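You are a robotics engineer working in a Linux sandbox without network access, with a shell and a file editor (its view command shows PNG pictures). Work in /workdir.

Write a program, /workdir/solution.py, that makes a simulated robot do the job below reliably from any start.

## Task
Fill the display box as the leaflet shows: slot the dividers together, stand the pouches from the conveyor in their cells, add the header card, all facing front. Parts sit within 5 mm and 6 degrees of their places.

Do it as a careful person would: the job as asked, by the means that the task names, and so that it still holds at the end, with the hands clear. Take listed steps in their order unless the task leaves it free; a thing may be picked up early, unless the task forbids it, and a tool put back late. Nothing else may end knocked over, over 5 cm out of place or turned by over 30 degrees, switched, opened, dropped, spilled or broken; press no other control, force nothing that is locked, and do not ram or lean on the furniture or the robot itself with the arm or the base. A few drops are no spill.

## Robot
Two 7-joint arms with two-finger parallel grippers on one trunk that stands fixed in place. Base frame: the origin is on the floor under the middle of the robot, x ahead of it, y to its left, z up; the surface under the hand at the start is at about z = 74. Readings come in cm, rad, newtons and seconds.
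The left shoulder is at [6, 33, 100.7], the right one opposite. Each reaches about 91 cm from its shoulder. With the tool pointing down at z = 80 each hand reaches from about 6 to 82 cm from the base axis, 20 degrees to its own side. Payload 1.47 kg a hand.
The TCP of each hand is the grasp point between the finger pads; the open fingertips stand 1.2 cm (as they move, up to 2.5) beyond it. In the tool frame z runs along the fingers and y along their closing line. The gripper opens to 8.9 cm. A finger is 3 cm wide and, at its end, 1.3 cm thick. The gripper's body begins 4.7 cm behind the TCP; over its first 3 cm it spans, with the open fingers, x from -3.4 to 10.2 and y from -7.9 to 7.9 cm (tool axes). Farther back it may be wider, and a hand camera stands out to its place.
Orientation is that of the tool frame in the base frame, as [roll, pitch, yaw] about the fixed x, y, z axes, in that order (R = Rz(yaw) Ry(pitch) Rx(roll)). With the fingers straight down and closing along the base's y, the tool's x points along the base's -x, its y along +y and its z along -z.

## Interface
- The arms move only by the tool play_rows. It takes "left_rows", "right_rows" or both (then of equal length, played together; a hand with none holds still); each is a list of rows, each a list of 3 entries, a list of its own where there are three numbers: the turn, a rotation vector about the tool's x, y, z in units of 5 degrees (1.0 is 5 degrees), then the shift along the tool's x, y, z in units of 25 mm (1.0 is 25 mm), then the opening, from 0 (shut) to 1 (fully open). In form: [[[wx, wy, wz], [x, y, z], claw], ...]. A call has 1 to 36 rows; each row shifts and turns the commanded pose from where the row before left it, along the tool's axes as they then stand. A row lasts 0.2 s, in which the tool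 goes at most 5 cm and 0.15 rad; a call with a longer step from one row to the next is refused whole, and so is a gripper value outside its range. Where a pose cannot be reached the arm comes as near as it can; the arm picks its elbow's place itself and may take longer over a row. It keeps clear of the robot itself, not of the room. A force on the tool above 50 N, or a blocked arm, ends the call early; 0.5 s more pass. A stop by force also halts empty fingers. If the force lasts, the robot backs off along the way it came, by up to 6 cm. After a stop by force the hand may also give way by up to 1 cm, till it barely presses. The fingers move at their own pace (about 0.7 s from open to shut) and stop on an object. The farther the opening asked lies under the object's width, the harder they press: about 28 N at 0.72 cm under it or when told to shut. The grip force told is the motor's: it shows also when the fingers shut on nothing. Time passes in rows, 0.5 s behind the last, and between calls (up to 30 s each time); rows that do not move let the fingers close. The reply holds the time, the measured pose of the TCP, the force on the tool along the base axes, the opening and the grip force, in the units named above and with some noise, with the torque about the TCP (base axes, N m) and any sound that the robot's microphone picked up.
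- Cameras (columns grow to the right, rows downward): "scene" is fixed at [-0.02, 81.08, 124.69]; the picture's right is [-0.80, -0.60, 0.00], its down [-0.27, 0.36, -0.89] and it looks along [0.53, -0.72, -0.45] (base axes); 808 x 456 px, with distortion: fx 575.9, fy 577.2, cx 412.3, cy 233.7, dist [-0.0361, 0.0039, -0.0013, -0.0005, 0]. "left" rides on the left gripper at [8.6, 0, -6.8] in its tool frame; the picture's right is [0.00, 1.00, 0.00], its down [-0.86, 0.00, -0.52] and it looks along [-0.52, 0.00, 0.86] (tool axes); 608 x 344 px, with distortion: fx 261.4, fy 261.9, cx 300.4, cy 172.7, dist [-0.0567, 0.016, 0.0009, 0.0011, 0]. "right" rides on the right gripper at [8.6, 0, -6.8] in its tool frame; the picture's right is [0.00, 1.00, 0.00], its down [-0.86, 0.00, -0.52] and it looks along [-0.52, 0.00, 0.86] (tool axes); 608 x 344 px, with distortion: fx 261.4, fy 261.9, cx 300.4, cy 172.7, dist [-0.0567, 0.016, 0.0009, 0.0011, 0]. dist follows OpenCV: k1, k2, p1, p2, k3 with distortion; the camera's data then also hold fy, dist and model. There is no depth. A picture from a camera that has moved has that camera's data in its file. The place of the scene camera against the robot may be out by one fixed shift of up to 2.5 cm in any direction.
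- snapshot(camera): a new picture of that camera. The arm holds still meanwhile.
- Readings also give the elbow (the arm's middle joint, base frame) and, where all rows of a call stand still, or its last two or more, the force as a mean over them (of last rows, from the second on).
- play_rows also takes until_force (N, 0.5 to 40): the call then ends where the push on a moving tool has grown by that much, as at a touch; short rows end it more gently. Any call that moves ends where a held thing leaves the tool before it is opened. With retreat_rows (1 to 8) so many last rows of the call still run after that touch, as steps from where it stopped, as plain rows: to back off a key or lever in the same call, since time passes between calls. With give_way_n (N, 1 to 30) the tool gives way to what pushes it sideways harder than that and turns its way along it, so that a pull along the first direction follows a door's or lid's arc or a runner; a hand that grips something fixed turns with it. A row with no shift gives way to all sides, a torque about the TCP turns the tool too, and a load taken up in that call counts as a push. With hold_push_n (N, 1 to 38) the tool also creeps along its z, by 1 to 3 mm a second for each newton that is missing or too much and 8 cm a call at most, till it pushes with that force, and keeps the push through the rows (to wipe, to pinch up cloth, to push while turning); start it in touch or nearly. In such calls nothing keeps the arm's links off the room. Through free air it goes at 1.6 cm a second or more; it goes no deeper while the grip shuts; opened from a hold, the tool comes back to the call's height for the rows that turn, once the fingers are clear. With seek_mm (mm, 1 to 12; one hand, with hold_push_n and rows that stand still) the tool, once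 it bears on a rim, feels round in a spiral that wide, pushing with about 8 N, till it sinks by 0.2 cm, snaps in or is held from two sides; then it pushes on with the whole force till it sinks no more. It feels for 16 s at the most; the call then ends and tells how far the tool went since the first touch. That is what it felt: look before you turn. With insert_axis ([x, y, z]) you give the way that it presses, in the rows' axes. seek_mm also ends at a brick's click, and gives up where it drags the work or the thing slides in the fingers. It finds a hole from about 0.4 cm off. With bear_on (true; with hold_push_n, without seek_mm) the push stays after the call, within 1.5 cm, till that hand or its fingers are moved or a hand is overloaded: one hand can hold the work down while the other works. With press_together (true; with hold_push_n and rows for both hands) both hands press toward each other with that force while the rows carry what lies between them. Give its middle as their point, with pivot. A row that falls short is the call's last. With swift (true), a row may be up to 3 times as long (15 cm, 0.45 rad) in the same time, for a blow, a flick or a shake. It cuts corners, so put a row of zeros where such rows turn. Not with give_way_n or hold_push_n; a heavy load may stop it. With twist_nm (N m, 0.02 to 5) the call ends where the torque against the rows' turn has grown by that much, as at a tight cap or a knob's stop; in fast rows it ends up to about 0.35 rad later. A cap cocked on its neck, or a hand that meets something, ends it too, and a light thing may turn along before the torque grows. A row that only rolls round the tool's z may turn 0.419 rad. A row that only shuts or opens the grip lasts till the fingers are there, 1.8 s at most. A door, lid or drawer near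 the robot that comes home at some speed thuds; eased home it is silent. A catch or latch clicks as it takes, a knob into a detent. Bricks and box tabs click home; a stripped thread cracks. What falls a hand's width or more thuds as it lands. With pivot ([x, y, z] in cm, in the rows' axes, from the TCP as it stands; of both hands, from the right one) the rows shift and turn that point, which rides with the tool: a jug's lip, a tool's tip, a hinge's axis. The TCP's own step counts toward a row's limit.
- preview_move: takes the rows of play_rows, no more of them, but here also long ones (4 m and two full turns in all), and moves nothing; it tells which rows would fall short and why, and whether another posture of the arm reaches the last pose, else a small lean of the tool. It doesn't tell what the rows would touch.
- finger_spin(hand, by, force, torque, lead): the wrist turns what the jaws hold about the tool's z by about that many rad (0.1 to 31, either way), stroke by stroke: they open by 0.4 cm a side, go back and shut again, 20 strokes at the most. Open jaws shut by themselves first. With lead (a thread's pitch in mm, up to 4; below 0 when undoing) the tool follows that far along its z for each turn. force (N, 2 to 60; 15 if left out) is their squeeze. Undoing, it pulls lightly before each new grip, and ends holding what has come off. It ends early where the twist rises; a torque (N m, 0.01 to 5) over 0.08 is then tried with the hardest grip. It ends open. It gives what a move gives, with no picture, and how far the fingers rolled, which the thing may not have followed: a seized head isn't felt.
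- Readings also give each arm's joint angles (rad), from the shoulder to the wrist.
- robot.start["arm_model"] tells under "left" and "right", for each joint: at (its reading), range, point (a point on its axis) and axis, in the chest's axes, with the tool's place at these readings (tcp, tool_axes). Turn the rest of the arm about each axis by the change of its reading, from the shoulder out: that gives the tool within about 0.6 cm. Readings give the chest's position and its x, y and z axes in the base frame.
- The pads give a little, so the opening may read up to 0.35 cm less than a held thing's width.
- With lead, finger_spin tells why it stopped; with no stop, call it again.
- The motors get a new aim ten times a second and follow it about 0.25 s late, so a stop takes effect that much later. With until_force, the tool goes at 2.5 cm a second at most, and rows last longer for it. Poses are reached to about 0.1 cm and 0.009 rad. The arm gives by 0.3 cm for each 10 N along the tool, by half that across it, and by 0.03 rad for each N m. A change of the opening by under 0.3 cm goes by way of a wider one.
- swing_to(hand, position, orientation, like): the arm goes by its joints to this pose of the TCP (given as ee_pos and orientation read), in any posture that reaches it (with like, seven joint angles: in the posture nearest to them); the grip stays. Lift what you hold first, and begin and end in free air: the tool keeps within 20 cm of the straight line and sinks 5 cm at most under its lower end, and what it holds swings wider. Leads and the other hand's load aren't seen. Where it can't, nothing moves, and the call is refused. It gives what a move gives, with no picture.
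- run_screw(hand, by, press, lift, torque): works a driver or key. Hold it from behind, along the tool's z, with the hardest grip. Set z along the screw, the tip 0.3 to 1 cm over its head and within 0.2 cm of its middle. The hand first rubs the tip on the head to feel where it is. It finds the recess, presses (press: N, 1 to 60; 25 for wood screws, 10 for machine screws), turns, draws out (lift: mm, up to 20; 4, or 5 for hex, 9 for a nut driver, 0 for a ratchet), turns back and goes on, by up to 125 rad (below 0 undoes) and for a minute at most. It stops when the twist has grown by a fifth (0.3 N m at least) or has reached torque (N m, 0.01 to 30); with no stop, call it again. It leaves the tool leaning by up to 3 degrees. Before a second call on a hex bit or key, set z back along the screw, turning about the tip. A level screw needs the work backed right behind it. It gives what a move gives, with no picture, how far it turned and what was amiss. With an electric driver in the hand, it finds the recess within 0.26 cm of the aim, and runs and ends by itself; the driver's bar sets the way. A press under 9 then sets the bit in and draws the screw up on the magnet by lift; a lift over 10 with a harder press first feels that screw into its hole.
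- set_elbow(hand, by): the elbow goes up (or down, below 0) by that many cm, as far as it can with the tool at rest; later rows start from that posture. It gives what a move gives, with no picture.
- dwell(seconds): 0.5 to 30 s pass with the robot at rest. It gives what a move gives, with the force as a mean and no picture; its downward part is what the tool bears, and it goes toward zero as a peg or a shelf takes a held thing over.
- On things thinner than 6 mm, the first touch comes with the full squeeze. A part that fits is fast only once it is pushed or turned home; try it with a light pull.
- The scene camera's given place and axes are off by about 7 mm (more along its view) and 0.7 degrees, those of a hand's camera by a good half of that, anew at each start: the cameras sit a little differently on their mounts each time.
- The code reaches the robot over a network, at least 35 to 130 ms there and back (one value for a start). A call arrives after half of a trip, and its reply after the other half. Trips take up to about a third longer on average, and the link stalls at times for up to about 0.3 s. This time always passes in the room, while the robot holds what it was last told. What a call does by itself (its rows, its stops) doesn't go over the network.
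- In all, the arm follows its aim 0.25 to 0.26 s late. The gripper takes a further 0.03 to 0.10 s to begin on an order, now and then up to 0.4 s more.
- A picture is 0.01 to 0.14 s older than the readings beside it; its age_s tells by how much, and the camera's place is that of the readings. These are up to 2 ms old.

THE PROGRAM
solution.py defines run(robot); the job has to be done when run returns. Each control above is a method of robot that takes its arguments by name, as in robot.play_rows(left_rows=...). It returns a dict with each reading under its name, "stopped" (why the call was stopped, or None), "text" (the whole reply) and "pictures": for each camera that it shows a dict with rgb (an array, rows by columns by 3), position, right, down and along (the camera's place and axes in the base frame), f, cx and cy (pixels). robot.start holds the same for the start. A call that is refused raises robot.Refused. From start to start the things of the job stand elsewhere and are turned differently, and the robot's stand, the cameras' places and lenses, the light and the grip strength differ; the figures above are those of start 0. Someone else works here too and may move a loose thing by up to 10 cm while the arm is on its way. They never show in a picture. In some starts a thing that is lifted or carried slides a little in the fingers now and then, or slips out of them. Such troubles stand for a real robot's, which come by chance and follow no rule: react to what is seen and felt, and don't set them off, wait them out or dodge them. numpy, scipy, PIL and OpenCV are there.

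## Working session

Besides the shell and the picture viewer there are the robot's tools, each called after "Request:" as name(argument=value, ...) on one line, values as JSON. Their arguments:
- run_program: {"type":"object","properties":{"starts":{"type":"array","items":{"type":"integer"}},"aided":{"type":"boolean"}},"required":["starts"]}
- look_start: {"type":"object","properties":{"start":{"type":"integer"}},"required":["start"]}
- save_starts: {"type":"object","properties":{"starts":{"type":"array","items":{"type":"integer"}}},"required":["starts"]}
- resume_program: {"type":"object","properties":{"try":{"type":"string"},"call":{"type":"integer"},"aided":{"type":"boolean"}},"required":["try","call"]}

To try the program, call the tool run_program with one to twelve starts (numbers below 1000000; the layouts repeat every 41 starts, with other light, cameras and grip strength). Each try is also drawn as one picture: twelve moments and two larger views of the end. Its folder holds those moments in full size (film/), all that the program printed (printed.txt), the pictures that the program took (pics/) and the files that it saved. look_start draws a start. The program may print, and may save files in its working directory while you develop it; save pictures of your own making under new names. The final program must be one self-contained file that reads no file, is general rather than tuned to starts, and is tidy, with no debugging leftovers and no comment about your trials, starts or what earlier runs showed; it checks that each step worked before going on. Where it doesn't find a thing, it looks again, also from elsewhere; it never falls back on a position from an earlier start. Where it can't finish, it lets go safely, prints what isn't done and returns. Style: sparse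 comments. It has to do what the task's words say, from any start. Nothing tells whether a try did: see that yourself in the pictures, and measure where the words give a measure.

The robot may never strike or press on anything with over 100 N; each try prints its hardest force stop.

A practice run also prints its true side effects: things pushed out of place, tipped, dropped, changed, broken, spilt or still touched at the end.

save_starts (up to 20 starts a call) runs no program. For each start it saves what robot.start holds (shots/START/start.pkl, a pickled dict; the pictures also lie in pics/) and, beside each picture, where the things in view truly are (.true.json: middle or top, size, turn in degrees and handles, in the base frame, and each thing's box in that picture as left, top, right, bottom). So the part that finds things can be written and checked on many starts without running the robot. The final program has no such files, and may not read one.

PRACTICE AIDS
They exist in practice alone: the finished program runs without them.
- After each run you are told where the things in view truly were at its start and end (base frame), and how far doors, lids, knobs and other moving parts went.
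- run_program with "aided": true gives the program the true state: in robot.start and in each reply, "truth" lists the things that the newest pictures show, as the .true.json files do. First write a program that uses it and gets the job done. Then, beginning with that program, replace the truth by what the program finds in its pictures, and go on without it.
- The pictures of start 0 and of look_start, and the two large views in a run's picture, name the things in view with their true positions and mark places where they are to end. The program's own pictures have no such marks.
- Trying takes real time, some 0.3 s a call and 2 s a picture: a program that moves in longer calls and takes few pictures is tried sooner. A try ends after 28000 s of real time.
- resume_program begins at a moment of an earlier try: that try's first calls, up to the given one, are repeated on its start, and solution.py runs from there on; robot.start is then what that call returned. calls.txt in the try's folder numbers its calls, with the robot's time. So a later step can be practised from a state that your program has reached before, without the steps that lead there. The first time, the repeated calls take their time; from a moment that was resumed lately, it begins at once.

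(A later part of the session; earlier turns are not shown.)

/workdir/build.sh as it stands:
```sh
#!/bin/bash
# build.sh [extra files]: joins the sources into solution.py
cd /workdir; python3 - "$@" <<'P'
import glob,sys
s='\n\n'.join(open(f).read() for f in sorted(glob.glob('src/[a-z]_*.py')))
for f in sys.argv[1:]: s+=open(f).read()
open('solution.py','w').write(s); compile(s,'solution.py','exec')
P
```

```bash
cd /workdir; cat src/g_job.py
```

```text
Plan = collections.namedtuple("Plan", "cost arm grasp coming going goal put")


class Job(Workplace):
    def assign(self):
        """Gives each part its place in the box's frame, and the order of the leaflet."""
        def across(thing):
            return self.box.local(thing.p)

        longs, shorts = (sorted(self.cards[k:k + 2], key=lambda t: across(t)[0]) for k in (0, 2))
        for k, sign in enumerate((1, -1)):
            longs[k].place = np.array([sign * ROW_PITCH / 2, 0, FLOOR + 2.75]), EYE3
            shorts[k].place = np.array([0, sign * COLUMN_PITCH / 2, FLOOR + 2.75]), turn("z", 90)
        rows = [[], [], []]
        for column, flavour in enumerate(FLAVOURS):
            same = sorted((t for t in self.pouches if flavour in t.colours), key=lambda t: -across(t)[1])
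            for row, pouch in enumerate(same):
                pouch.place = np.array([(1 - row) * ROW_PITCH, (1 - column) * COLUMN_PITCH, FLOOR + 5.5]), EYE3
                rows[row].append(pouch)
        for thing in self.cards + self.pouches:
            thing.home = thing.p, thing.R
        header = self.cards[4]
        header.place = np.array([BACK_FACE - 0.25, 0, FLOOR + 9]), EYE3
        return longs + shorts + [t for row in rows for t in sorted(row, key=lambda t: abs(across(t)[1]))] + [header]

    def goals(self, thing):
        """The part's place in the base frame; a divider may go either way round."""
        p, R = self.box.world(thing.place[0]), self.box.R @ thing.place[1]
        return [(p, R), (p, R @ turn("z", 180))] if "divider" in thing.kind else [(p, R)]

    def in_place(self, thing, within):
        return any(np.linalg.norm(thing.p - p) < within and angle_between(thing.R, R) < 11 * within for p, R in self.goals(thing))

    def endings(self, thing, arm, grasps=None):
        """The grasps with which this arm can put the part in its place: (grasps, costs, openings, goal) for each way round."""
        grasps, rise = grasps or top_pinches(thing.kind), self.entry(thing)[0][0][2] + 2
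        for goal in self.goals(thing):
            going = grasps.opening(*goal, self.surroundings(thing))
            cost = grasps.cost + arm.effort(grasps.poses(arm, *goal), rise)
            able = (going > 0) & np.isfinite(cost)
            if able.any():
                yield grasps[able], cost[able], np.minimum(going[able], 2.2), goal

    def present_grasp(self, arm):
        pose = -arm.hold[1].T @ arm.hold[0], arm.hold[1].T
        return Grasps([(pose, pose, 0.5 * abs(pose[0][1]))], arm.held_width, top_pinches(arm.load.kind).openings)

    def beginnings(self, thing, arm, grasps, whim):
        """For each grasp, the cost of taking the part with it, and the opening to come with."""
        cost = arm.effort(grasps.poses(arm, thing.p, thing.R)) + 0.5 * (arm is not self.arm)
        coming, able = np.zeros(len(cost)), np.isfinite(cost)
        coming[able] = grasps[able].opening(thing.p, thing.R, self.surroundings(thing, self.arms))
        return np.where(coming > 0, cost + whim * self.rng.random(len(cost)), np.inf), coming

    def direct_plan(self, thing, whim):
        """The easiest way to take the part and put it in its place with one hand. whim varies the choice."""
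        plans = []
        for arm in self.arms:
            if arm.load and not arm.is_pinching():
                continue
            for grasps, ending, going, goal in self.endings(thing, arm, arm.load and self.present_grasp(arm)):
                cost, coming = (np.zeros(1), going) if arm.load else self.beginnings(thing, arm, grasps, whim)
                cost += ending + 0.003 * np.abs(grasps.poses(arm, *goal) - grasps.poses(arm, thing.p, thing.R))[:, 3:].sum(1)
                k = cost.argmin()
                plans += [Plan(cost[k], arm, grasps[k], coming[k], going[k], goal, self.insert)] * bool(np.isfinite(cost[k]))
        return min(plans, key=lambda plan: plan.cost, default=None)

    def meeting_effort(self, arm, poses):
        """As the arm's effort, for a tool that has to come from its own side."""
        return arm.effort(poses) + 8 * np.maximum(0.4 + arm.side * attitude(poses)[..., 1, 2], 0)

    def drop_hazard(self, p):
        """Grows where a part that fell from there would miss the table, or land behind the belt."""
        x = self.bench.local(p)[..., 0]
        return 0.5 * np.maximum(np.maximum(-5.5 - x, x - BELT_MIDDLE - 2), 0)

    def offers(self, thing, arm):
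        """Free poses, low and not over the box, in which the arm could hold a part out to the other one; and their costs."""
        n = 5000
        p = self.rng.uniform([-8, -40, 10], [22, 40, 30], (n, 3))
        poses = arm.poses(self.bench.world(p), attitude(self.rng.uniform([0, -65, -65], [360, 65, 65], (n, 3))))
        cost = self.meeting_effort(arm, poses) + 0.12 * p[:, 2] + 2 * ((p[:, 0] < 13) & (np.abs(p[:, 1]) < 18))
        best = np.argsort(cost)[:900]
        best = best[clearance(hand_blocks(FULL_OPEN), poses[best], self.surroundings(thing)) > 1.9]
        return poses[best], cost[best]

    def first_grasps(self, thing, arm, whim):
        """The best ways to pick up a fallen part, as (cost, grasp, opening)."""
        if arm.load:
            return [(0, self.present_grasp(arm)[0], arm.release)]
        ways = []
        for grasps in rescue_grasps(thing.kind):
            cost, coming = self.beginnings(thing, arm, grasps, whim)
            cost += grasps.cost
            ways += [(cost[k], grasps[k], coming[k]) for k in np.argsort(cost)[:16] if np.isfinite(cost[k])]
        return ways

    def relay_plan(self, thing, whim, givers=None):
        """A way to pick the part up with one hand and hold it out so that the other can put it in its place."""
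        plans, fixed = [], self.surroundings(thing)
        for arm in givers or self.arms:
            taker, (poses, offering) = self.partner(arm), self.offers(thing, arm)
            endings = list(self.endings(thing, taker))
            for cost, grasp, opening in self.first_grasps(thing, arm, whim):
                R = attitude(poses) @ grasp.held_R.T
                p = poses[:, :3] - R @ grasp.held_p
                cost = cost + offering + 0.03 * np.linalg.norm(p - thing.p, axis=1) + self.drop_hazard(p)
                free = thing.blocks.room(p, R, fixed) > 1.9
                p, R, cost = p[free], R[free], cost[free]
                giver = hand_blocks(opening).placed(grasp.held_p, grasp.held_R)
                for seconds, ending, _, _ in endings:
                    apart = seconds.opening(np.zeros(3), EYE3, giver, 0.6) > 0
                    for k in [k for k in np.argsort(ending) if apart[k]][:18:3]:
                        total = cost + ending[k] + self.meeting_effort(taker, seconds[k].poses(taker, p, R))
                        best = np.argsort(total)[:25]
                        best = best[total[best] < min((plan.cost for plan in plans), default=np.inf)]
                        plans += [Plan(total[i], arm, grasp, opening, opening, (p[i], R[i]), self.offer)
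                                  for i in best[seconds[k].opening(p[best], R[best], fixed, 1.5) > 0]]
        return min(plans, key=lambda plan: plan.cost, default=None)

    def shoves(self, thing):
        """Level pushes on an edge of a lying part: (the edge's middle, the shift, the fingers' veer, the part's pose then).

        Fingers that push with a veer turn the part into line with their face, like a trailer that is backed.
        """
        fixed, lengths = self.surroundings(thing), np.arange(0, 18.1, 0.5)
        for axis, sign, veer in itertools.product((1, 2), (-1, 1), (0, -12, 12, -25, 25)):
            outward = sign * thing.R[:, axis]
            if abs(outward[2]) > 0.7 or veer and (abs(thing.R[2, 0]) < 0.97 or thing.kind == "pouch"):
                continue
            edge, shifts = thing.p + thing.half[axis] * outward, lengths[:, None] * unit(outward * [-1, -1, 0])
            turns = turn("z", np.clip(2.5 * lengths, 0, abs(veer)) * np.sign(veer))
            p, R = edge + shifts + turns @ (thing.p - edge), turns @ thing.R
            room, fall = thing.blocks.room(p + 0.3 * UP, R, fixed), fixed.hit(p + 0.3 * UP, -UP, 0)
            free = np.minimum.accumulate(room) > np.clip(room[0] - 0.15, -0.4, 0.05) - 0.02 * abs(veer)
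            free &= (fall < 7) & (self.bench.local(p)[:, 0] > TABLE_EDGE + 3.5) & (np.abs(self.bench.local(p)[:, 1]) < 54)
            free &= (np.abs(2.5 * lengths - abs(veer) - 4) < 4) | (veer == 0)
            for k in np.flatnonzero(free)[::-4]:
                rest = p[k] + (0.3 + thing.half[0] - fall[k]) * UP, tipped(R[k], UP)
                lies_flat = thing.kind != "pouch" and thing.blocks.room(rest[0] + 0.2 * UP, rest[1], fixed)[0] > 0.1
                if lengths[k] > 1:
                    yield edge, shifts[k], veer, rest if lies_flat else (p[k], R[k])

    def stroke(self, thing, edge, shift, veer):
        """The best way to make that push with shut fingers: (cost, arm, first pose, last pose)."""
        fixed, way = self.surroundings(thing), unit(shift)
        aside, hand = np.cross(UP, way), hand_blocks(0)
        options, asides = [], [(0, 0)] if veer else list(itertools.product((0, -15, 15), (0, -0.9, 0.9)))
        for yaw, forward, (lean, offset) in itertools.product((0, 90, 180, 270), (0, 20), asides):
            R = turn("z", veer) @ spun(forward * aside) @ spun(lean * way) @ np.array([way, aside, UP]).T @ turn("z", yaw) @ DOWN
            tip = cuboid(-1.5, 1.5, -1.3, 1.3, finger_tip(0), finger_tip(0)) @ R.T
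            p = edge + offset * aside - tip.mean(0) - (0.7 + ((tip - tip.mean(0)) @ way).max()) * way
            floor = edge[2] + 0.5 - fixed.hit(p + tip + 0.5 * UP, -UP, 0).min()
            p[2] = max(floor, edge[2] - 1.1) - tip[:, 2].min()
            track = p + np.linspace(0, 1, 8)[:, None] * (shift + 0.7 * way)
            bites = hand.room(p + 1.2 * way + 0.12 * UP, R, thing.solid())[0] < 0
            if bites and hand.room(track + 0.45 * UP, R, fixed).min() > 0.3:
                room = min(hand.room(track, R, Blocks.joined(t.solid() for t in self.others(thing) if t is not self.bench)).min(), 1.5)
                cost = 0.05 * (forward + 2 * abs(lean)) + abs(offset) + 3 * (1.5 - room) if room > 0.6 else np.inf
                for arm in self.arms:
                    poses = arm.poses(track, np.tile(R, (len(track), 1, 1)), arm.bearing(track[4]) + 180)
                    options.append((cost + arm.effort(poses).max(), arm, poses[0], poses[-1]))
        return min(options, key=lambda option: option[0], default=(np.inf,))

    def shove(self, thing, whim):
        """Pushes a lying part to where it can be gripped, or at least into the open."""
        here, options = (thing.p, thing.R), []
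        fixed = self.surroundings(thing)
        for edge, shift, veer, there in list(self.shoves(thing)):
            cost, *stroke = self.stroke(thing, edge, shift, veer)
            if np.isfinite(cost):
                thing.p, thing.R = there
                grips = [way[0] for arm in self.arms for way in self.first_grasps(thing, arm, 0)]
                cost += min(grips) - 2 * np.log(len(grips)) if grips else 60 + (5 - fixed.gaps(thing.solid(), 5)).sum()
                options.append((cost + 0.1 * np.linalg.norm(shift) + whim * self.rng.random(), *stroke, there))
                thing.p, thing.R = here
        for _, arm, first, last, there in sorted(options, key=lambda option: option[0])[:3]:
            self.use(arm)
            arm.opening = 0
            if self.travel(arm, raised(first, 4)):
                arm.move(raised(first, 0.8), step=0.6, until_force=3)
                touch = not arm.move(raised(first, -0.15), step=0.08, until_force=2)
                if arm.aim[2] < first[2] + 0.3:
                    arm.move(np.r_[last[:2], arm.aim[2], last[3:]], step=0.5, until_force=15 if touch else 7, **{"hold_push_n": 2} if touch else {})
                    thing.p, thing.R = there
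                arm.move(arm.aim + 0.4 * unit(first - last), raised(arm.aim + 0.4 * unit(first - last), 4.5), step=1)
                return True
        return False

    def take(self, thing, pictures, plan):
        """Comes up to the part, looks once more and grips it. A hand that held it out lets go."""
        arm, grasp = plan.arm, plan.grasp
        self.use(arm)
        arm.opening = plan.coming
        planned = grasp.poses(arm, thing.p, thing.R)
        if not self.travel(arm, backed(planned, 4)):
            return False
        close = self.snap(arm, thing)
        if not self.has_stayed(thing, close):
            return False
        if thing.kind != "pouch" and not self.blends_in(thing):
            refine(thing, pictures + [close], self.others(thing), 0.5 * (thing.play if self.is_standing(thing) else ANYHOW))
        if self.is_standing(thing) and not self.in_box(thing):
            thing.home = thing.p, thing.R
        pose = grasp.poses(arm, thing.p, thing.R)
        if grasp.plunge and abs(pose[5]) < 5:
            pose[5] = 0
        if np.abs(pose - planned)[:3].max() > 1.2 or not arm.move(backed(pose, 3), pose, step=0.6, until_force=5):
            arm.move(backed(arm.aim, 3))
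            return False
        arm.settle(pose, 0.12)
        if grasp.plunge:
            arm.move(backed(arm.aim, -grasp.plunge), step=0.1, until_force=4)
        width = arm.grip(0)
        if not max(0.1, grasp.width - 1.2) < width < grasp.width + 0.9 + angle_between(grasp.R, grasp.held_R) / 25:
            arm.release = plan.coming
            self.let_go(arm)
            return False
        p, R = arm.frame()
        miss = ((thing.p - p) @ R + grasp.p @ grasp.R) * [1, 0, 1]
        giver, self.grips = self.holder(), self.grips + 1
        arm.load, arm.hold = thing, (miss - grasp.held_p @ grasp.held_R, grasp.held_R.T)
        arm.held_width = min(width, grasp.width + 0.3)
        if giver:
            self.let_go(giver)
            self.park(giver)
        return True

    def follow_load(self, arm):
        p, R = arm.frame()
        arm.load.p, arm.load.R = p + R @ arm.hold[0], R @ arm.hold[1]

    def holding_at(self, arm, p, R):
        """The tool's pose that has its load at this pose."""
        tool = R @ arm.hold[1].T
        return arm.poses(p - tool @ arm.hold[0], tool)

    def carry(self, arm, goal):
        """Lifts the load clear and takes it to the goal, low over what is beneath; a load that starts aslant, by feel."""
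        def toll(p):
            x, _, z = np.moveaxis(self.bench.local(p - tool_above), -1, 0)
            return 1 + 0.25 * np.maximum(z - BELT_TOP * (x > 15), 0) + self.drop_hazard(p - tool_above)

        thing = arm.load
        load, obstacles = thing.blocks.swollen([0, 0.5, 0.7]).placed(*arm.hold), self.obstacles(arm, thing)
        for retry in (False, True):
            self.follow_load(arm)
            tool_above = arm.frame()[0] - [*thing.p[:2], TABLE + thing.foot()]
            guard = {"until_force": 10} if retry or thing.R[2, 2] < 0.99 else {}
            heights = np.arange(1.5, 20, 0.5)
            lifts = np.array([raised(arm.aim, h) for h in heights])
            room = np.minimum(clearance(load, lifts, obstacles), MARGIN)
            lifted = lifts[np.argmax(np.minimum(room, 4 * room) - 0.08 * heights - 3 * np.maximum(arm.strain(lifts), 0))]
            corners = Router(arm, lifted, goal, Blocks.joined([hand_blocks(arm.held_width), load]), obstacles, toll).corners()
            if arm.move(lifted, step=1) and corners is not None and arm.move(*corners, step=2.5, **guard):
                return True
            if arm.has_lost():
                break
        return False

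    def lower(self, arm, seat, steps, force):
        """Down to the seat by way of these offsets, steering as it goes. Gives the height at which it was stopped."""
        for offset in steps:
            step = 0.15 if offset[2] < 0.5 else 0.3
            if not arm.move(seat + np.r_[self.box.R @ offset, 0, 0, 0], step=step, until_force=force):
                break
        return arm.measured()[2] - seat[2]

    def entry(self, thing):
        """The way into the place, as offsets in the box's frame, and the force that ends it."""
        if thing.kind == "pouch":
            return [(0, 0, z) for z in (7, 5.8, 3.5, 1.3, -0.6)], 3
        if thing.kind == "header card":
            return [(-0.5, 0, 8.6), (-0.5, 0, 7.2), (-0.4, 0, 6.3), (0.25, 0, 6.1), (0.22, 0, 4), (0.05, 0, 1.5), (0, 0, -0.5)], 8
        return [(0, 0, z) for z in (7, 6.2, 5.4, 4.6, 3.8, 1.2, -0.5)], 10

    def insert(self, arm, goal):
        """Takes the load to its place and lowers it in; where it catches on the way in, tries a little to the side."""
        thing, (steps, force) = arm.load, self.entry(arm.load)
        way = min(range(len(self.goals(thing))), key=lambda k: angle_between(self.goals(thing)[k][1], goal[1]))
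        if not self.carry(arm, self.holding_at(arm, goal[0] + self.box.R @ steps[0], goal[1])):
            return False
        nudges = [(0, 0), (0, 0), (0, 0.15), (0, -0.15), (0.15, 0), (-0.15, 0), (0, 0.3), (0, -0.3)][:8 if thing.caught else 2]
        for attempt, nudge in enumerate(nudges):
            if attempt < 2:
                self.follow_load(arm)
                self.track_box(arm)
            p, R = self.goals(thing)[way]
            seat = self.holding_at(arm, p + R @ [*nudge, 0], R)
            hover = seat + np.r_[self.box.R @ steps[0], 0, 0, 0]
            arm.settle(hover)
            height = self.lower(arm, seat, steps[1:], force)
            if arm.has_lost() or height < 1.5:
                return not arm.has_lost()
            arm.move(np.r_[arm.aim[:2], hover[2], arm.aim[3:]], hover, step=1)
        thing.caught = True
        return False

    def press_home(self, arm, thing):
        """Presses on a divider's top edge with shut fingers; true if the edge is as low as it should be."""
        touch = np.r_[self.goals(thing)[0][0] + (thing.half[2] + finger_tip(0)) * UP, arm.aim[3], 0, 0]
        arm.opening = 0
        over = raised(arm.aim, max(0, touch[2] + 1.6 - arm.aim[2]))
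        arm.move(over, np.r_[touch[:2], over[2], touch[3:]])
        height = self.lower(arm, touch, [(0, 0, 1.6), (0, 0, 0.6), (0, 0, -0.8)], 8)
        arm.move(raised(touch, max(height, 0) + 3), step=1.5)
        return abs(height) < 0.3

    def offer(self, arm, goal):
        return self.carry(arm, self.holding_at(arm, *goal))

    def put_aside(self, arm):
        """Lowers the load till it touches, where it came from, else on a free spot, at worst where it is; and lets go."""
        thing, n = arm.load, 300
        fixed, hand = self.surroundings(thing), hand_blocks(arm.release)
        x, level = (np.full(n, BELT_MIDDLE), BELT_TOP) if thing.kind == "pouch" else (self.rng.uniform(-4, 5, n), 0)
        p = self.bench.world(np.c_[x, self.rng.uniform(-52, 52 - 2 * level, n), np.full(n, level + thing.half[2])])
        spots = [(thing.home, 0.3)] + [(spot, 1.9) for spot in zip(p, turn("z", self.rng.uniform(-90, 90, n)))]
        for (p, R), margin in spots:
            pose = self.holding_at(arm, p, R)
            if (np.isfinite(arm.effort(pose)) and clearance(hand, pose, fixed)[0] > 0.2
                    and thing.blocks.room(p + 2.5 * UP, R, fixed)[0] > margin):
                if self.carry(arm, raised(pose, 3)):
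                    arm.settle(raised(pose, 3))
                break
        if not arm.has_lost():
            self.follow_load(arm)
            arm.move(raised(arm.aim, -1 - thing.foot()), step=0.25, until_force=3)
        self.follow_load(arm)
        if np.linalg.norm(thing.p - p) < 0.6:
            thing.p, thing.R = p, R
        else:
            thing.fallen = True
        self.let_go(arm)

    def bring(self, thing, plan):
        """Takes the gripped part to the plan's goal and tells whether it should be there.

        One that won't go in is held out to be looked at, or else put aside.
        """
        arm, origin = plan.arm, (thing.p, thing.R)
        arm.release = plan.going
        arrived = plan.put(arm, plan.goal)
        self.follow_load(arm)
        if arrived and plan.put == self.offer:
            return True
        if not arrived and not arm.has_lost():
            showing = plan.put == self.insert and self.relay_plan(thing, 1, [arm])
            if showing:
                self.bring(thing, showing)
            else:
                self.put_aside(arm)
            return False
        self.let_go(arm)
        for spot in (plan.goal, origin):
            if plan.put == self.insert and np.linalg.norm((spot[0] - thing.p)[:2]) < 1.5:
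                thing.p, thing.R = spot
                return spot is plan.goal
        thing.fallen = True
        return False

    def check_hold(self, arm):
        """Learns from pictures how the part sits in the hand that holds it out. Gives the pictures."""
        thing, pictures = arm.load, []
        self.follow_load(arm)
        for _ in range(2):
            pictures += self.look(thing, pictures)
        arm.play([arm.aim])
        if arm.has_lost():
            self.let_go(arm)
            return self.hunt(thing, pictures)
        squeezed = thing.kind == "pouch" and arm.held_width > 3.8
        for fits in (lambda: self.confirm(thing, pictures, ANYHOW / 2), lambda: self.pin_down(thing, pictures, thing.R)):
            if not squeezed and fits():
                p, R = arm.frame()
                offset, axes = (thing.p - p) @ R, R.T @ thing.R
                if arm.is_pinching():
                    offset, axes = offset * [1, 0, 1], tipped(axes, EYE3[1])
                arm.hold = offset, axes
                break
            self.follow_load(arm)
        return pictures

    def fit(self, thing):
        """Gets one part into its place, whatever it takes on the way."""
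        misses = 0
        for attempt in range(18):
            pictures = self.check_hold(self.holder()) if self.holder() else self.locate(thing)
            if self.in_place(thing, min(0.28 + 0.03 * attempt, 0.4)):
                return
            while self.strayed and not self.holder():
                self.locate(self.strayed[0])
            plan = self.direct_plan(thing, misses) or self.relay_plan(thing, misses)
            if self.holder() and (plan is None or misses % 3 == 2):
                self.put_aside(self.holder())
                misses += 1
            elif plan is None:
                misses += 1
                if (misses > 2 or not any(self.first_grasps(thing, arm, 0) for arm in self.arms)) and not self.shove(thing, misses):
                    raise Stuck(f"a {thing.name} can't be reached")
            elif not plan.arm.load and not self.take(thing, pictures, plan):
                misses += 1
            elif not self.bring(thing, plan):
                misses += bool(self.holder())
            elif plan.put == self.insert and "divider" in thing.kind:
                if self.press_home(plan.arm, thing):
                    return
                thing.fallen = True
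        raise Stuck(f"a {thing.name} won't go into its place")

    def recheck_pouches(self, pouches):
        """Looks over the filled box, and refits the pouches that no longer sit right."""
        for _ in range(3):
            pictures = []
            for pouch in pouches[::2]:
                pictures += self.look(pouch, pictures[-1:], (22, 28))
            for pouch in pouches:
                before = pouch.p, pouch.R
                pouch.done = self.is_standing(pouch) and self.confirm(pouch, pictures, STANDING / 2) and self.in_place(pouch, 0.4)
                if not pouch.done:
                    pouch.p, pouch.R = before
            grips = self.grips
            for pouch in pouches:
                if not pouch.done:
                    self.fit(pouch)
                    pouch.done = True
            if self.grips == grips:
                return

    def work(self):
        self.survey()
        order = self.assign()
        for thing in order:
            if thing.kind == "header card":
                self.recheck_pouches([t for t in order if t.kind == "pouch"])
            grips = self.grips
            self.fit(thing)
            thing.done = True
        if self.grips > grips + 1:
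            self.recheck_pouches([t for t in order if t.kind == "pouch"])

    def withdraw(self):
        """Puts down what is still held and takes both hands clear."""
        if self.holder():
            self.put_aside(self.holder())
        for arm in sorted(self.arms, key=lambda arm: arm is not self.arm):
            self.park(arm)


def run(robot):
    job = Job(robot)
    for step in (job.work, job.withdraw):
        try:
            step()
        except (Stuck, robot.Refused) as trouble:
            print("Stopped:", trouble)
    missing = [thing.name for thing in job.cards + job.pouches if not thing.done]
    print("Not in place: " + ", ".join(missing) if missing else "The display box is filled.")
```

```bash
cd /workdir; ./build.sh; wc solution.py; cat dev/hook.py | head -120; cat dev/inject.py; cat dev/drops.sh dev/brief.sh dev/log.sh
```

```text
 1826 12151 97506 solution.py


# ---- development logging ----
import pickle, time as _time, traceback
np.set_printoptions(precision=2, suppress=True, linewidth=200)
class _Spy:
    def __init__(s, robot):
        s.r = robot; s.start = robot.start; s.Refused = robot.Refused; s.truth = []; s.t = 0; s.n = 0; s.np = 0; s.hooks = []
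        s.note(robot.start)
    def note(s, r):
        s.truth = r.get('truth', s.truth); s.t = r.get('time', s.t)
    def __getattr__(s, k):
        def f(**kw):
            if s.n > _S.get('limit', 1500): raise RuntimeError('call limit')
            r = getattr(s.r, k)(**kw); s.n += 1; s.note(r)
            for u in s.truth:
                if u['name'] == 'display box':
                    b = np.r_[u['centre'], u['yaw'] / 4, u['tilt'] / 4]; b0 = _S.setdefault('box0', b)
                    if np.abs(b - b0).max() > .45 and s.np != _S.get('boxp'): _S['box0'] = b; _S['boxp'] = s.np; _log('BOX MOVED', (b - b0).round(1))
            ex = [x for x in r['text'].split('\n') if x.startswith('heard')]
            if ex: _log('HEARD', ex)
            if k == 'snapshot':
                c = kw['camera']; shot = dict(r['pictures'][c]); rgb = shot.pop('rgb'); s.np += 1
                j = _S['job']; a = j.arms[c == 'right']
                cv2.imwrite(f'p{s.np:03d}.png', rgb[:, :, ::-1])
                pickle.dump(dict(shot=shot, truth=r.get('truth'), hand=c, mount=a.mount.copy(), frame=a.frame(), width=float(a.read('width')), call=s.n,
                                 other=j.arms[c == 'left'].solid().__dict__, things=[(t.name, t.p, t.R) for t in [j.box] + j.cards + j.pouches]), open(f'p{s.np:03d}.pkl', 'wb'))
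            if k == 'set_elbow': _log('elbow', kw, r[kw['hand'] + '_elbow'])
            return r
        return f
_S = {}
def _log(*a):
    r = _S['robot']; print(f'{r.t:6.1f} c{r.n} p{r.np}', *a)
_NAMES = {'long divider': 'long', 'short divider': 'short', 'header card': 'header', 'pouch': 'mini pouch', 'box': 'display box'}
def _true(t):
    c = [u for u in _S['robot'].truth if _NAMES[t.kind] in u['name']]
    if t.p is None or not c: return None
    p = t.p + ([.4, 0, 3.7] if t.kind == 'box' else 0)
    return min(c, key=lambda u: np.linalg.norm(p - u['centre'])), p
def _cmp(t):
    if t.p is None: return f'{t.name} None'
    yaw = np.degrees(np.arctan2(t.R[1, 1], t.R[0, 1])) - 180; tilt = np.degrees(np.arccos(np.clip(t.R[2, 2], -1, 1)))
    b = _S['job'].box
    s = f'{t.name} at {b.local(t.p).round(1) if t is not b else t.p} y{wrap(yaw):.0f} t{tilt:.0f}'
    r = _true(t)
    if r: u, p = r; s += f" ERR {p - u['centre']} dy{wrap(yaw - u['yaw']):.0f} T{u['tilt']}"
    return s
def _wrap(cls, name, after):
    f = getattr(cls, name)
    def g(self, *a, **k):
        t0 = _time.process_time(); r = f(self, *a, **k); s = after(self, r, *a, **k)
        if s is not None: _log(name, s, f'[{_time.process_time() - t0:.1f}s]')
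        return r
    setattr(cls, name, g)
def _play(a, r, poses, **k):
    j = np.degrees(a.read('joint angles')); sp, ro, be = a.posture(a.aim)
    if not r and 'left the tool' not in str(a.last['stopped']) and not ('until_force' in k and a.last['stopped']) or (abs(a.roll() - ro) > 25 and abs(a.roll()) > 140):
        return f"{a.name} {'ok' if r else 'FAIL'} {a.last['stopped']} want {poses[-1]} off {a.measured() - poses[-1]} spare {sp:.1f} roll {a.roll():.0f}/{ro:.0f} bend {j[5]:.0f}/{be:.0f}"
_wrap(Arm, 'play', _play)
_wrap(Workplace, 'fit_box', lambda j, r, P, s, **k: f"{r:.2f} {_cmp(j.box)} yaw {np.degrees(np.arctan2(j.box.R[1,0],j.box.R[0,0])):.2f}" + (f" {j.arms[0].mount} {j.arms[1].mount} doubt {j.box.doubt}" if 'mounts' in k else '') if len(P) > 1 or r < .65 else None)
_wrap(Arm, 'unwind', lambda a, r: f"{a.name} {a.read('joint angles')}")
_wrap(Evidence, 'climb', lambda e, r, p, *a, **k: f'crease score {r[2].max():.0f} views {len(e.views)}' if len(p) == 3 and e.creased else None)
_wrap(Workplace, 'track_box', lambda j, r, a: None)
_wrap(Workplace, 'find_delivered', lambda j, r, t, P: _cmp(t))
_wrap(Workplace, 'confirm', lambda j, r, t, P, *a: None if r else f'NO {_cmp(t)} {np.round(agreement(t, P, j.others(t)), 2)}')
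_wrap(Workplace, 'locate', lambda j, r, t, *a: f'{_cmp(t)} doubt {t.doubt[[0,1,4,5]]}')
def _odd(t):
    b = _S['job'].box; o = []
    for u in _S['robot'].truth:
        q = b.local(np.array(u['centre']))
        if _NAMES[t.kind] in u['name'] and (u['tilt'] > 4 or not any(v is not t and v.p is not None and np.linalg.norm(v.p - u['centre']) < 1 for v in _S['job'].cards + _S['job'].pouches)): o.append(f"{q.round(1)} y{u['yaw']:.0f} T{u['tilt']}")
    return o
_wrap(Workplace, 'search', lambda j, r, t, *a: ' | '.join(f'{s:.0f} {j.box.local(p).round(1)} t{np.degrees(np.arccos(R[2,2])):.0f}' for s, p, R in r[:2]) + f' TRUE {_odd(t)}')
_wrap(Workplace, 'has_stayed', lambda j, r, t, P: None if r else f'NO {_cmp(t)} {np.round(agreement(t, [P], j.others(t)), 2)}')
_wrap(Workplace, 'pin_down', lambda j, r, t, *a: f'{r} {_cmp(t)}')
_wrap(Workplace, 'travel', lambda j, r, a, g: None if r else f'NO {a.name} {a.aim} -> {g}')
_wrap(Workplace, 'look', lambda j, r, t, *a: None if r else f'NO {t.name}')
_wrap(Job, 'relay_plan', lambda j, r, t, *w: f'{r and (round(r.cost,1), r.arm.name, r.grasp.width, round(angle_between(r.grasp.R, r.grasp.held_R)), j.box.local(r.goal[0]).round())}'.replace('array','').replace('np.float64',''))
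_wrap(Job, 'put_aside', lambda j, r, a: f'{j.box.local(a.aim[:3])}')
_wrap(Job, 'shove', lambda j, r, t, w: f'{r} {_cmp(t)}')
_move = Arm.move
def _move2(a, *g, **k):
    r = _move(a, *g, **k)
    if a.opening == 0 and not a.load and _S.get('shoves') and k.get('step') == .5 and k.get('until_force') in (7, 15): _log('  stroke', r, str(a.last['stopped'])[:18], 'at', _S['job'].box.local(a.measured()[:3]), a.measured()[3:].round(), 'want', _S['job'].box.local(g[-1][:3]), 'F', a.read('wrist_force'))
    return r
Arm.move = _move2
_wrap(Job, 'check_hold', lambda j, r, a: f'{a.load and _cmp(a.load)}')
_wrap(Job, 'recheck_pouches', lambda j, r, P: ' '.join(_cmp(t).split('ERR')[-1] for t in P))
_wrap(Job, 'take', lambda j, r, t, P, p: f"{r} {p.arm.name} {p.arm.aim[3:].round()} {_cmp(t)} w{p.arm.read('width')} {[t.name for t in j.strayed] or ''}")
def _held(j, a):
    j.follow_load(a); return f"{_cmp(a.load)} w{a.read('width')}"
_wrap(Job, 'carry', lambda j, r, a, g: f'{r} {_held(j, a)}')
_wrap(Job, 'lower', lambda j, r, a, *x: f"{r:.2f} F{a.read('wrist_force')} " + (_held(j, a) if a.load else ''))
_wrap(Arm, 'grip', lambda a, r, w: (_S.update(gt=_S['robot'].t, gp=a.aim.copy()) if w == 0 else None))
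def _slip(a, r):
    if r and _S.get('said') != _S['gt']:
        _S['said'] = _S['gt']; return f"SLIP {a.load.name} after {_S['robot'].t - _S['gt']:.1f} s, moved {(a.measured() - _S['gp'])[:3]}"
_wrap(Arm, 'has_lost', _slip)
_wrap(Router, 'corners', lambda r, c: f'{[_S["job"].box.local(p[:3]).round().tolist() for p in [r.ends[0]] + c]}'.replace('.0', '') if c and r.arm.load and _S.get('routes') else None if c else f'NONE {r.ends} {r.room} {r.strain}')
_Job_init = Job.__init__
def _init(self, robot):
    _S['job'] = self; _Job_init(self, robot)
Job.__init__ = _init
_run = run
def run(robot):
    _S['robot'] = _Spy(robot)
    try:
        _run(_S['robot'])
    except Exception:
        traceback.print_exc(file=__import__('sys').stdout)
    _log('END cpu', round(_time.process_time()))
    print(' ' * 2500)

# ---- practice only: let go on purpose during a carry ----
_CFG = dict(chance=0.5, only=None, salt=0, times=(2.0, 5.8), kinds='lsph')
_I = dict(rng=None, at=None, tried=set())
_carry = Job.carry
def _carry2(j, arm, goal):
    if _I['rng'] is None: _I['rng'] = np.random.default_rng([int(abs(v) * 100) for v in j.robot.start['left_ee_pos']] + [_CFG['salt']])
    if id(arm.load) not in _I['tried'] and arm.load.kind[0] in _CFG['kinds']:
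        _I['tried'].add(id(arm.load))
        if _I['rng'].random() < _CFG['chance']: _I['at'] = _S['gt'] + _I['rng'].uniform(*_CFG['times'])
    r = _carry(j, arm, goal); _I['at'] = None
    return r
Job.carry = _carry2
def _rows(s, **kw):
    f = _Spy.__getattr__(s, 'play_rows'); key = [k for k in kw if k.endswith('_rows')][0]; rows = kw[key]
    if _I['at'] is not None and _I['at'] < s.t + .2 * len(rows) + .5:
        i = int(np.clip((_I['at'] - s.t) / .2 - 1, 0, min(30, len(rows) - 1))); _I['at'] = None; _log('DROP on purpose')
        f(**{key: rows[:i] + [[w, v, .13] for w, v, c in rows[i:i + 2]] + [[[0] * 3, [0] * 3, .13]] * 3})
        return dict(f(**{key: [[[0] * 3, [0] * 3, 0]]}), stopped='the held thing left the tool')
    return f(**kw)
_Spy.play_rows = _rows
_fit = Job.fit
def _fit2(j, t):
    try: _fit(j, t); _log('FITTED', _cmp(t))
    except Stuck as e:
        _log('STUCK', e, _cmp(t))
        for a in j.arms:
            if a.load: j.put_aside(a)
        if 'divider' in t.kind: raise
Job.fit = _fit2
_assign = Job.assign
Job.assign = lambda j: [t for k, t in enumerate(_assign(j)) if _CFG['only'] is None or k in _CFG['only']]
#!/bin/bash
# drops.sh run: one line for each slip, search result and outcome
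for r in /workdir/runs/$1*; do echo "== $(basename $r)"; grep "SLIP\|search\|FITTED\|STUCK\|BOX MOVED\|Error\|shove\|put_aside\|take False\|Stopped\|unwind" $r/printed.txt | sed 's/ \[[0-9.]*s\]$//; s/  */ /g; s/ divider//; s/^ *[0-9.]* c[0-9]* //; s/\[ /[/g; s/has_lost //; s/search .* TRUE/ lies/; s/FITTED \([a-z]*\).*ERR/FITTED \1/; s/ after .*moved//' | cut -c1-${W:-110} | uniq -f1 | tail -${N:-40}; done
#!/bin/bash
# brief.sh run: only the unusual lines
for r in /workdir/runs/$1*; do echo "== $(basename $r)"; grep -v '^ *$' $r/printed.txt | grep -v ' lower \| carry True\| locate \|take True\|find_delivered\| elbow \|fit_box\|left the tool' | cut -c1-${2:-220} | tail -${3:-25}; done
#!/bin/bash
# log.sh run: the lines that tell of drops and recovery
for r in /workdir/runs/$1*; do echo "== $(basename $r)"; grep -v '^ *$' $r/printed.txt | grep -v " lower \| carry \| locate \|take True.* w0\.[23][0-9]* *\[\|find_delivered\| elbow \|fit_box\|DROP on${X:+\|$X}" | sed 's/doubt.*\] \[/[/; s/ \[[0-9.]*s\]$//; s/  */ /g; s/ divider at//; s/ pouch at//; s/^ *[0-9.]* c[0-9]* //; s/\[ /[/g' | cut -c1-${W:-170} | tail -${N:-45}; done
```

Request:
run_program(starts=[38,39,40,1041,1042,1043])

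```text
start 38: the program ran to its end; ended at 773 s after 381 calls; force stops 0; side effects: none; picture: runs/027_start38/film.png
truly, at the start (base frame, cm): long divider strip middle [36.5, 30.5, 77.5], turned -90.0 degrees; short divider strip middle [39.0, -27.0, 77.6], turned -90.0 degrees; long divider strip middle [42.0, 30.5, 77.5], turned -90.0 degrees; short divider strip middle [45.0, -27.0, 77.6], turned -90.0 degrees; header card middle [47.9, 30.5, 83.8], turned -90.0 degrees; mini pouch middle [60.3, 38.3, 85.5], turned -99.0 degrees; mini pouch middle [59.9, 28.6, 85.5], turned -88.0 degrees; mini pouch middle [60.7, 18.7, 85.5], turned -84.0 degrees; mini pouch middle [60.0, 8.5, 85.5], turned -94.0 degrees; mini pouch middle [60.7, -1.5, 85.5], turned 100.0 degrees; mini pouch middle [60.1, -11.4, 85.5], turned -93.0 degrees; mini pouch middle [59.3, -21.6, 85.5], turned -91.0 degrees; mini pouch middle [60.1, -32.7, 85.5], turned -88.0 degrees; mini pouch middle [60.3, -48.0, 85.5], turned -97.0 degrees; display box middle [42.4, 0.0, 77.7], turned -90.0 degrees
truly, at the end (base frame, cm): long divider strip middle [44.5, 0.0, 77.1], turned -90.0 degrees; short divider strip middle [42.0, 3.9, 77.2], turned 0.0 degrees; long divider strip middle [39.8, 0.0, 77.1], turned -90.0 degrees; short divider strip middle [42.1, -4.0, 77.1], turned 180.0 degrees; header card middle [49.5, 0.0, 83.4], turned -90.0 degrees; mini pouch middle [46.8, -0.1, 79.9], turned -90.0 degrees; mini pouch middle [46.8, 7.8, 79.9], turned -90.0 degrees; mini pouch middle [46.7, -8.0, 79.9], turned -90.0 degrees; mini pouch middle [42.1, -8.0, 79.9], turned -90.0 degrees; mini pouch middle [42.1, 7.7, 79.9], turned -90.0 degrees; mini pouch middle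 [42.0, -0.1, 79.9], turned -90.0 degrees; mini pouch middle [37.4, 7.8, 79.9], turned -90.0 degrees; mini pouch middle [37.4, -0.2, 79.9], turned -90.0 degrees; mini pouch middle [37.4, -8.0, 79.9], turned -90.0 degrees
The display box is filled.

start 39: the program ran to its end; ended at 1323 s after 620 calls; force stops 0; side effects: none; picture: runs/027_start39/film.png
truly, at the start (base frame, cm): long divider strip middle [36.5, 40.5, 77.5], turned -90.0 degrees; short divider strip middle [39.0, -17.0, 77.6], turned -90.0 degrees; long divider strip middle [42.0, 40.5, 77.5], turned -90.0 degrees; short divider strip middle [45.0, -17.0, 77.6], turned -90.0 degrees; header card middle [47.9, 40.5, 83.8], turned -90.0 degrees; mini pouch middle [60.0, 48.5, 85.5], turned -98.0 degrees; mini pouch middle [59.2, 39.0, 85.5], turned -86.0 degrees; mini pouch middle [59.3, 29.4, 85.5], turned -83.0 degrees; mini pouch middle [60.1, 19.1, 85.5], turned -89.0 degrees; mini pouch middle [59.5, 10.3, 85.5], turned -85.0 degrees; mini pouch middle [59.5, -1.5, 85.5], turned -94.0 degrees; mini pouch middle [59.6, -11.3, 85.5], turned -90.0 degrees; mini pouch middle [59.9, -21.2, 85.5], turned -79.0 degrees; mini pouch middle [59.8, -29.5, 85.5], turned -2.0 degrees; display box middle [42.4, 10.0, 77.7], turned -90.0 degrees; display leaflet middle [82.4, 5.0, 96.3], turned -90.0 degrees
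truly, at the end (base frame, cm): long divider strip middle [44.4, 9.3, 77.8], turned -91.0 degrees; short divider strip middle [42.1, 13.3, 77.6], turned -1.0 degrees; long divider strip middle [39.7, 9.4, 77.8], turned -91.0 degrees; short divider strip middle [42.0, 5.4, 78.0], turned 179.0 degrees; header card middle [50.1, 9.3, 84.2], turned -90.0 degrees; mini pouch middle [46.7, 10.1, 80.5], turned -90.0 degrees; mini pouch middle [46.8, 17.7, 80.1], turned -90.0 degrees; mini pouch middle [46.8, 1.9, 80.9], turned -82.0 degrees; mini pouch middle [42.1, 2.0, 80.9], turned -84.0 degrees; mini pouch middle [41.9, 17.7, 80.1], turned -89.0 degrees; mini pouch middle [41.9, 10.1, 80.5], turned -90.0 degrees; mini pouch middle [37.5, 17.8, 80.1], turned -90.0 degrees; mini pouch middle [37.3, 10.1, 80.5], turned -92.0 degrees; mini pouch middle [37.2, 2.1, 80.9], turned -90.0 degrees; nut pouch middle [18.8, -92.5, 92.8], turned -87.0 degrees
Stopped: a yellow pouch is not in sight
Not in place: teal pouch, teal pouch, teal pouch, yellow pouch, yellow pouch, yellow pouch, red pouch, red pouch, red pouch

start 40: the program ran to its end; ended at 782 s after 396 calls; force stops 0; side effects: none; picture: runs/027_start40/film.png
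truly, at the start (base frame, cm): long divider strip middle [36.5, 30.5, 77.5], turned -90.0 degrees; short divider strip middle [39.0, -27.0, 77.6], turned -90.0 degrees; long divider strip middle [42.0, 30.5, 77.5], turned -90.0 degrees; short divider strip middle [45.0, -27.0, 77.6], turned -90.0 degrees; header card middle [47.9, 30.5, 83.8], turned -90.0 degrees; mini pouch middle [60.4, 40.0, 85.5], turned -100.0 degrees; mini pouch middle [59.7, 29.8, 85.5], turned -94.0 degrees; mini pouch middle [59.3, 17.8, 85.5], turned -84.0 degrees; mini pouch middle [59.5, 8.3, 85.5], turned -89.0 degrees; mini pouch middle [60.0, -0.6, 85.5], turned -83.0 degrees; mini pouch middle [61.1, -8.2, 85.5], turned 2.0 degrees; mini pouch middle [58.3, -16.3, 85.5], turned -132.0 degrees; mini pouch middle [60.3, -29.7, 85.5], turned -78.0 degrees; mini pouch middle [59.7, -40.0, 85.5], turned -87.0 degrees; display box middle [42.4, 0.0, 77.7], turned -90.0 degrees; display leaflet middle [81.6, -5.0, 96.3], turned -90.0 degrees
truly, at the end (base frame, cm): long divider strip middle [44.6, 0.0, 77.1], turned -90.0 degrees; short divider strip middle [42.2, 4.0, 77.1], turned 0.0 degrees; long divider strip middle [39.9, 0.1, 77.1], turned -90.0 degrees; short divider strip middle [42.2, -3.9, 77.1], turned 0.0 degrees; header card middle [49.6, 0.0, 83.4], turned -90.0 degrees; mini pouch middle [46.9, 0.1, 79.9], turned -90.0 degrees; mini pouch middle [46.8, 7.9, 79.9], turned -90.0 degrees; mini pouch middle [46.8, -7.8, 79.9], turned -90.0 degrees; mini pouch middle [42.1, -7.9, 79.9], turned -90.0 degrees; mini pouch middle [42.2, 7.8, 79.9], turned -90.0 degrees; mini pouch middle [42.2, -0.1, 79.9], turned -90.0 degrees; mini pouch middle [37.4, 7.8, 79.9], turned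 -90.0 degrees; mini pouch middle [37.5, 0.1, 79.9], turned -90.0 degrees; mini pouch middle [37.6, -7.8, 79.9], turned -90.0 degrees
The display box is filled.

start 1041: the program ran to its end; ended at 1060 s after 503 calls; force stops 0; side effects: none; picture: runs/027_start1041/film.png
truly, at the start (base frame, cm): long divider strip middle [36.5, 25.5, 77.5], turned -90.0 degrees; short divider strip middle [39.0, -32.0, 77.6], turned -90.0 degrees; long divider strip middle [42.0, 25.5, 77.5], turned -90.0 degrees; short divider strip middle [45.0, -32.0, 77.6], turned -90.0 degrees; header card middle [47.9, 25.5, 83.8], turned -90.0 degrees; mini pouch middle [59.8, 34.8, 85.5], turned -104.0 degrees; mini pouch middle [60.3, 25.3, 85.5], turned -102.0 degrees; mini pouch middle [58.2, 15.2, 85.5], turned -92.0 degrees; mini pouch middle [60.6, 5.3, 85.5], turned -95.0 degrees; mini pouch middle [59.7, -4.7, 85.5], turned 10.0 degrees; mini pouch middle [59.7, -18.1, 85.5], turned -100.0 degrees; mini pouch middle [58.7, -28.2, 85.5], turned 5.0 degrees; mini pouch middle [60.6, -38.8, 85.5], turned -83.0 degrees; mini pouch middle [59.5, -56.3, 85.5], turned -85.0 degrees; display box middle [42.4, -5.0, 77.7], turned -90.0 degrees; display leaflet middle [82.1, -10.1, 96.3], turned -88.0 degrees
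truly, at the end (base frame, cm): long divider strip middle [44.4, -5.1, 77.1], turned -90.0 degrees; short divider strip middle [42.1, -1.1, 77.1], turned 0.0 degrees; long divider strip middle [39.7, -5.1, 77.1], turned -90.0 degrees; short divider strip middle [42.0, -9.1, 77.1], turned -180.0 degrees; header card middle [50.8, -5.1, 81.0], turned -90.0 degrees; mini pouch middle [46.9, -5.2, 79.9], turned -90.0 degrees; mini pouch middle [46.9, 2.9, 79.9], turned -90.0 degrees; mini pouch middle [46.9, -12.9, 79.9], turned -90.0 degrees; mini pouch middle [42.1, -13.0, 79.9], turned -90.0 degrees; mini pouch middle [42.1, 2.8, 79.9], turned -90.0 degrees; mini pouch middle [42.1, -5.0, 79.9], turned -90.0 degrees; mini pouch middle [37.4, 2.9, 79.9], turned -90.0 degrees; mini pouch middle [37.5, -5.1, 79.9], turned -90.0 degrees; mini pouch middle [37.3, -13.0, 79.9], turned -90.0 degrees
Stopped: a header card is not in sight
Not in place: header card

start 1042: the program ran to its end; ended at 783 s after 387 calls; force stops 0; side effects: none; picture: runs/027_start1042/film.png
truly, at the start (base frame, cm): long divider strip middle [41.5, 25.5, 77.5], turned -90.0 degrees; short divider strip middle [44.0, -32.0, 77.6], turned -90.0 degrees; long divider strip middle [47.0, 25.5, 77.5], turned -90.0 degrees; short divider strip middle [50.0, -32.0, 77.6], turned -90.0 degrees; header card middle [52.9, 25.5, 83.8], turned -90.0 degrees; mini pouch middle [65.0, 36.3, 85.5], turned 99.0 degrees; mini pouch middle [64.3, 25.5, 85.5], turned -94.0 degrees; mini pouch middle [66.6, 13.4, 85.5], turned 179.0 degrees; mini pouch middle [64.6, 4.7, 85.5], turned -95.0 degrees; mini pouch middle [65.0, -6.5, 85.5], turned -87.0 degrees; mini pouch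 middle [66.5, -15.3, 85.5], turned -64.0 degrees; mini pouch middle [65.8, -26.0, 85.5], turned -92.0 degrees; mini pouch middle [64.8, -35.1, 85.5], turned 102.0 degrees; mini pouch middle [66.0, -56.1, 85.5], turned 145.0 degrees; display box middle [47.4, -5.0, 77.7], turned -90.0 degrees
truly, at the end (base frame, cm): long divider strip middle [49.4, -5.0, 77.1], turned -90.0 degrees; short divider strip middle [47.1, -1.0, 77.1], turned 180.0 degrees; long divider strip middle [44.7, -5.0, 77.1], turned -90.0 degrees; short divider strip middle [47.1, -9.0, 77.1], turned 0.0 degrees; header card middle [54.6, -5.0, 83.4], turned -90.0 degrees; mini pouch middle [51.8, -5.0, 79.9], turned -90.0 degrees; mini pouch middle [51.8, 2.8, 79.9], turned -90.0 degrees; mini pouch middle [51.8, -12.9, 79.9], turned -90.0 degrees; mini pouch middle [47.2, -13.0, 79.9], turned -90.0 degrees; mini pouch middle [47.2, 2.9, 79.9], turned -90.0 degrees; mini pouch middle [47.1, -5.1, 79.9], turned -90.0 degrees; mini pouch middle [42.4, 2.7, 79.9], turned -90.0 degrees; mini pouch middle [42.5, -5.1, 79.9], turned -90.0 degrees; mini pouch middle [42.4, -12.9, 79.9], turned -90.0 degrees
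The display box is filled.

start 1043: the program ran to its end; ended at 808 s after 401 calls; force stops 0; side effects: none; picture: runs/027_start1043/film.png
truly, at the start (base frame, cm): long divider strip middle [46.5, 40.5, 77.5], turned -90.0 degrees; short divider strip middle [49.0, -17.0, 77.6], turned -90.0 degrees; long divider strip middle [52.0, 40.5, 77.5], turned -90.0 degrees; short divider strip middle [55.0, -17.0, 77.6], turned -90.0 degrees; header card middle [57.9, 40.5, 83.8], turned -90.0 degrees; mini pouch middle [69.7, 51.3, 85.5], turned -100.0 degrees; mini pouch middle [66.2, 42.0, 85.5], turned 14.0 degrees; mini pouch middle [70.0, 28.5, 85.5], turned -84.0 degrees; mini pouch middle [71.0, 20.2, 85.5], turned 152.0 degrees; mini pouch middle [70.0, 8.5, 85.5], turned -87.0 degrees; mini pouch middle [69.9, -0.8, 85.5], turned -98.0 degrees; mini pouch middle [72.0, -12.5, 85.5], turned -27.0 degrees; mini pouch middle [70.7, -21.1, 85.5], turned -83.0 degrees; mini pouch middle [70.5, -30.2, 85.5], turned -87.0 degrees; display box middle [52.4, 10.0, 77.7], turned -90.0 degrees
truly, at the end (base frame, cm): long divider strip middle [54.4, 9.8, 77.1], turned -90.0 degrees; short divider strip middle [52.1, 13.8, 77.2], turned 180.0 degrees; long divider strip middle [49.7, 9.8, 77.1], turned -90.0 degrees; short divider strip middle [52.1, 5.8, 77.1], turned -180.0 degrees; header card middle [59.3, 10.0, 83.4], turned -90.0 degrees; mini pouch middle [56.8, 9.9, 79.9], turned -90.0 degrees; mini pouch middle [56.8, 17.8, 79.9], turned -90.0 degrees; mini pouch middle [56.7, 2.0, 79.9], turned -90.0 degrees; mini pouch middle [52.2, 2.0, 79.9], turned -90.0 degrees; mini pouch middle [52.2, 18.0, 79.9], turned -89.0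 degrees; mini pouch middle [52.2, 9.9, 79.9], turned -90.0 degrees; mini pouch middle [47.6, 17.8, 79.9], turned -90.0 degrees; mini pouch middle [47.6, 9.9, 79.9], turned -90.0 degrees; mini pouch middle [47.4, 2.2, 79.9], turned -90.0 degrees; nut pouch middle [28.7, -92.5, 92.8], turned -87.0 degrees
The display box is filled.
```

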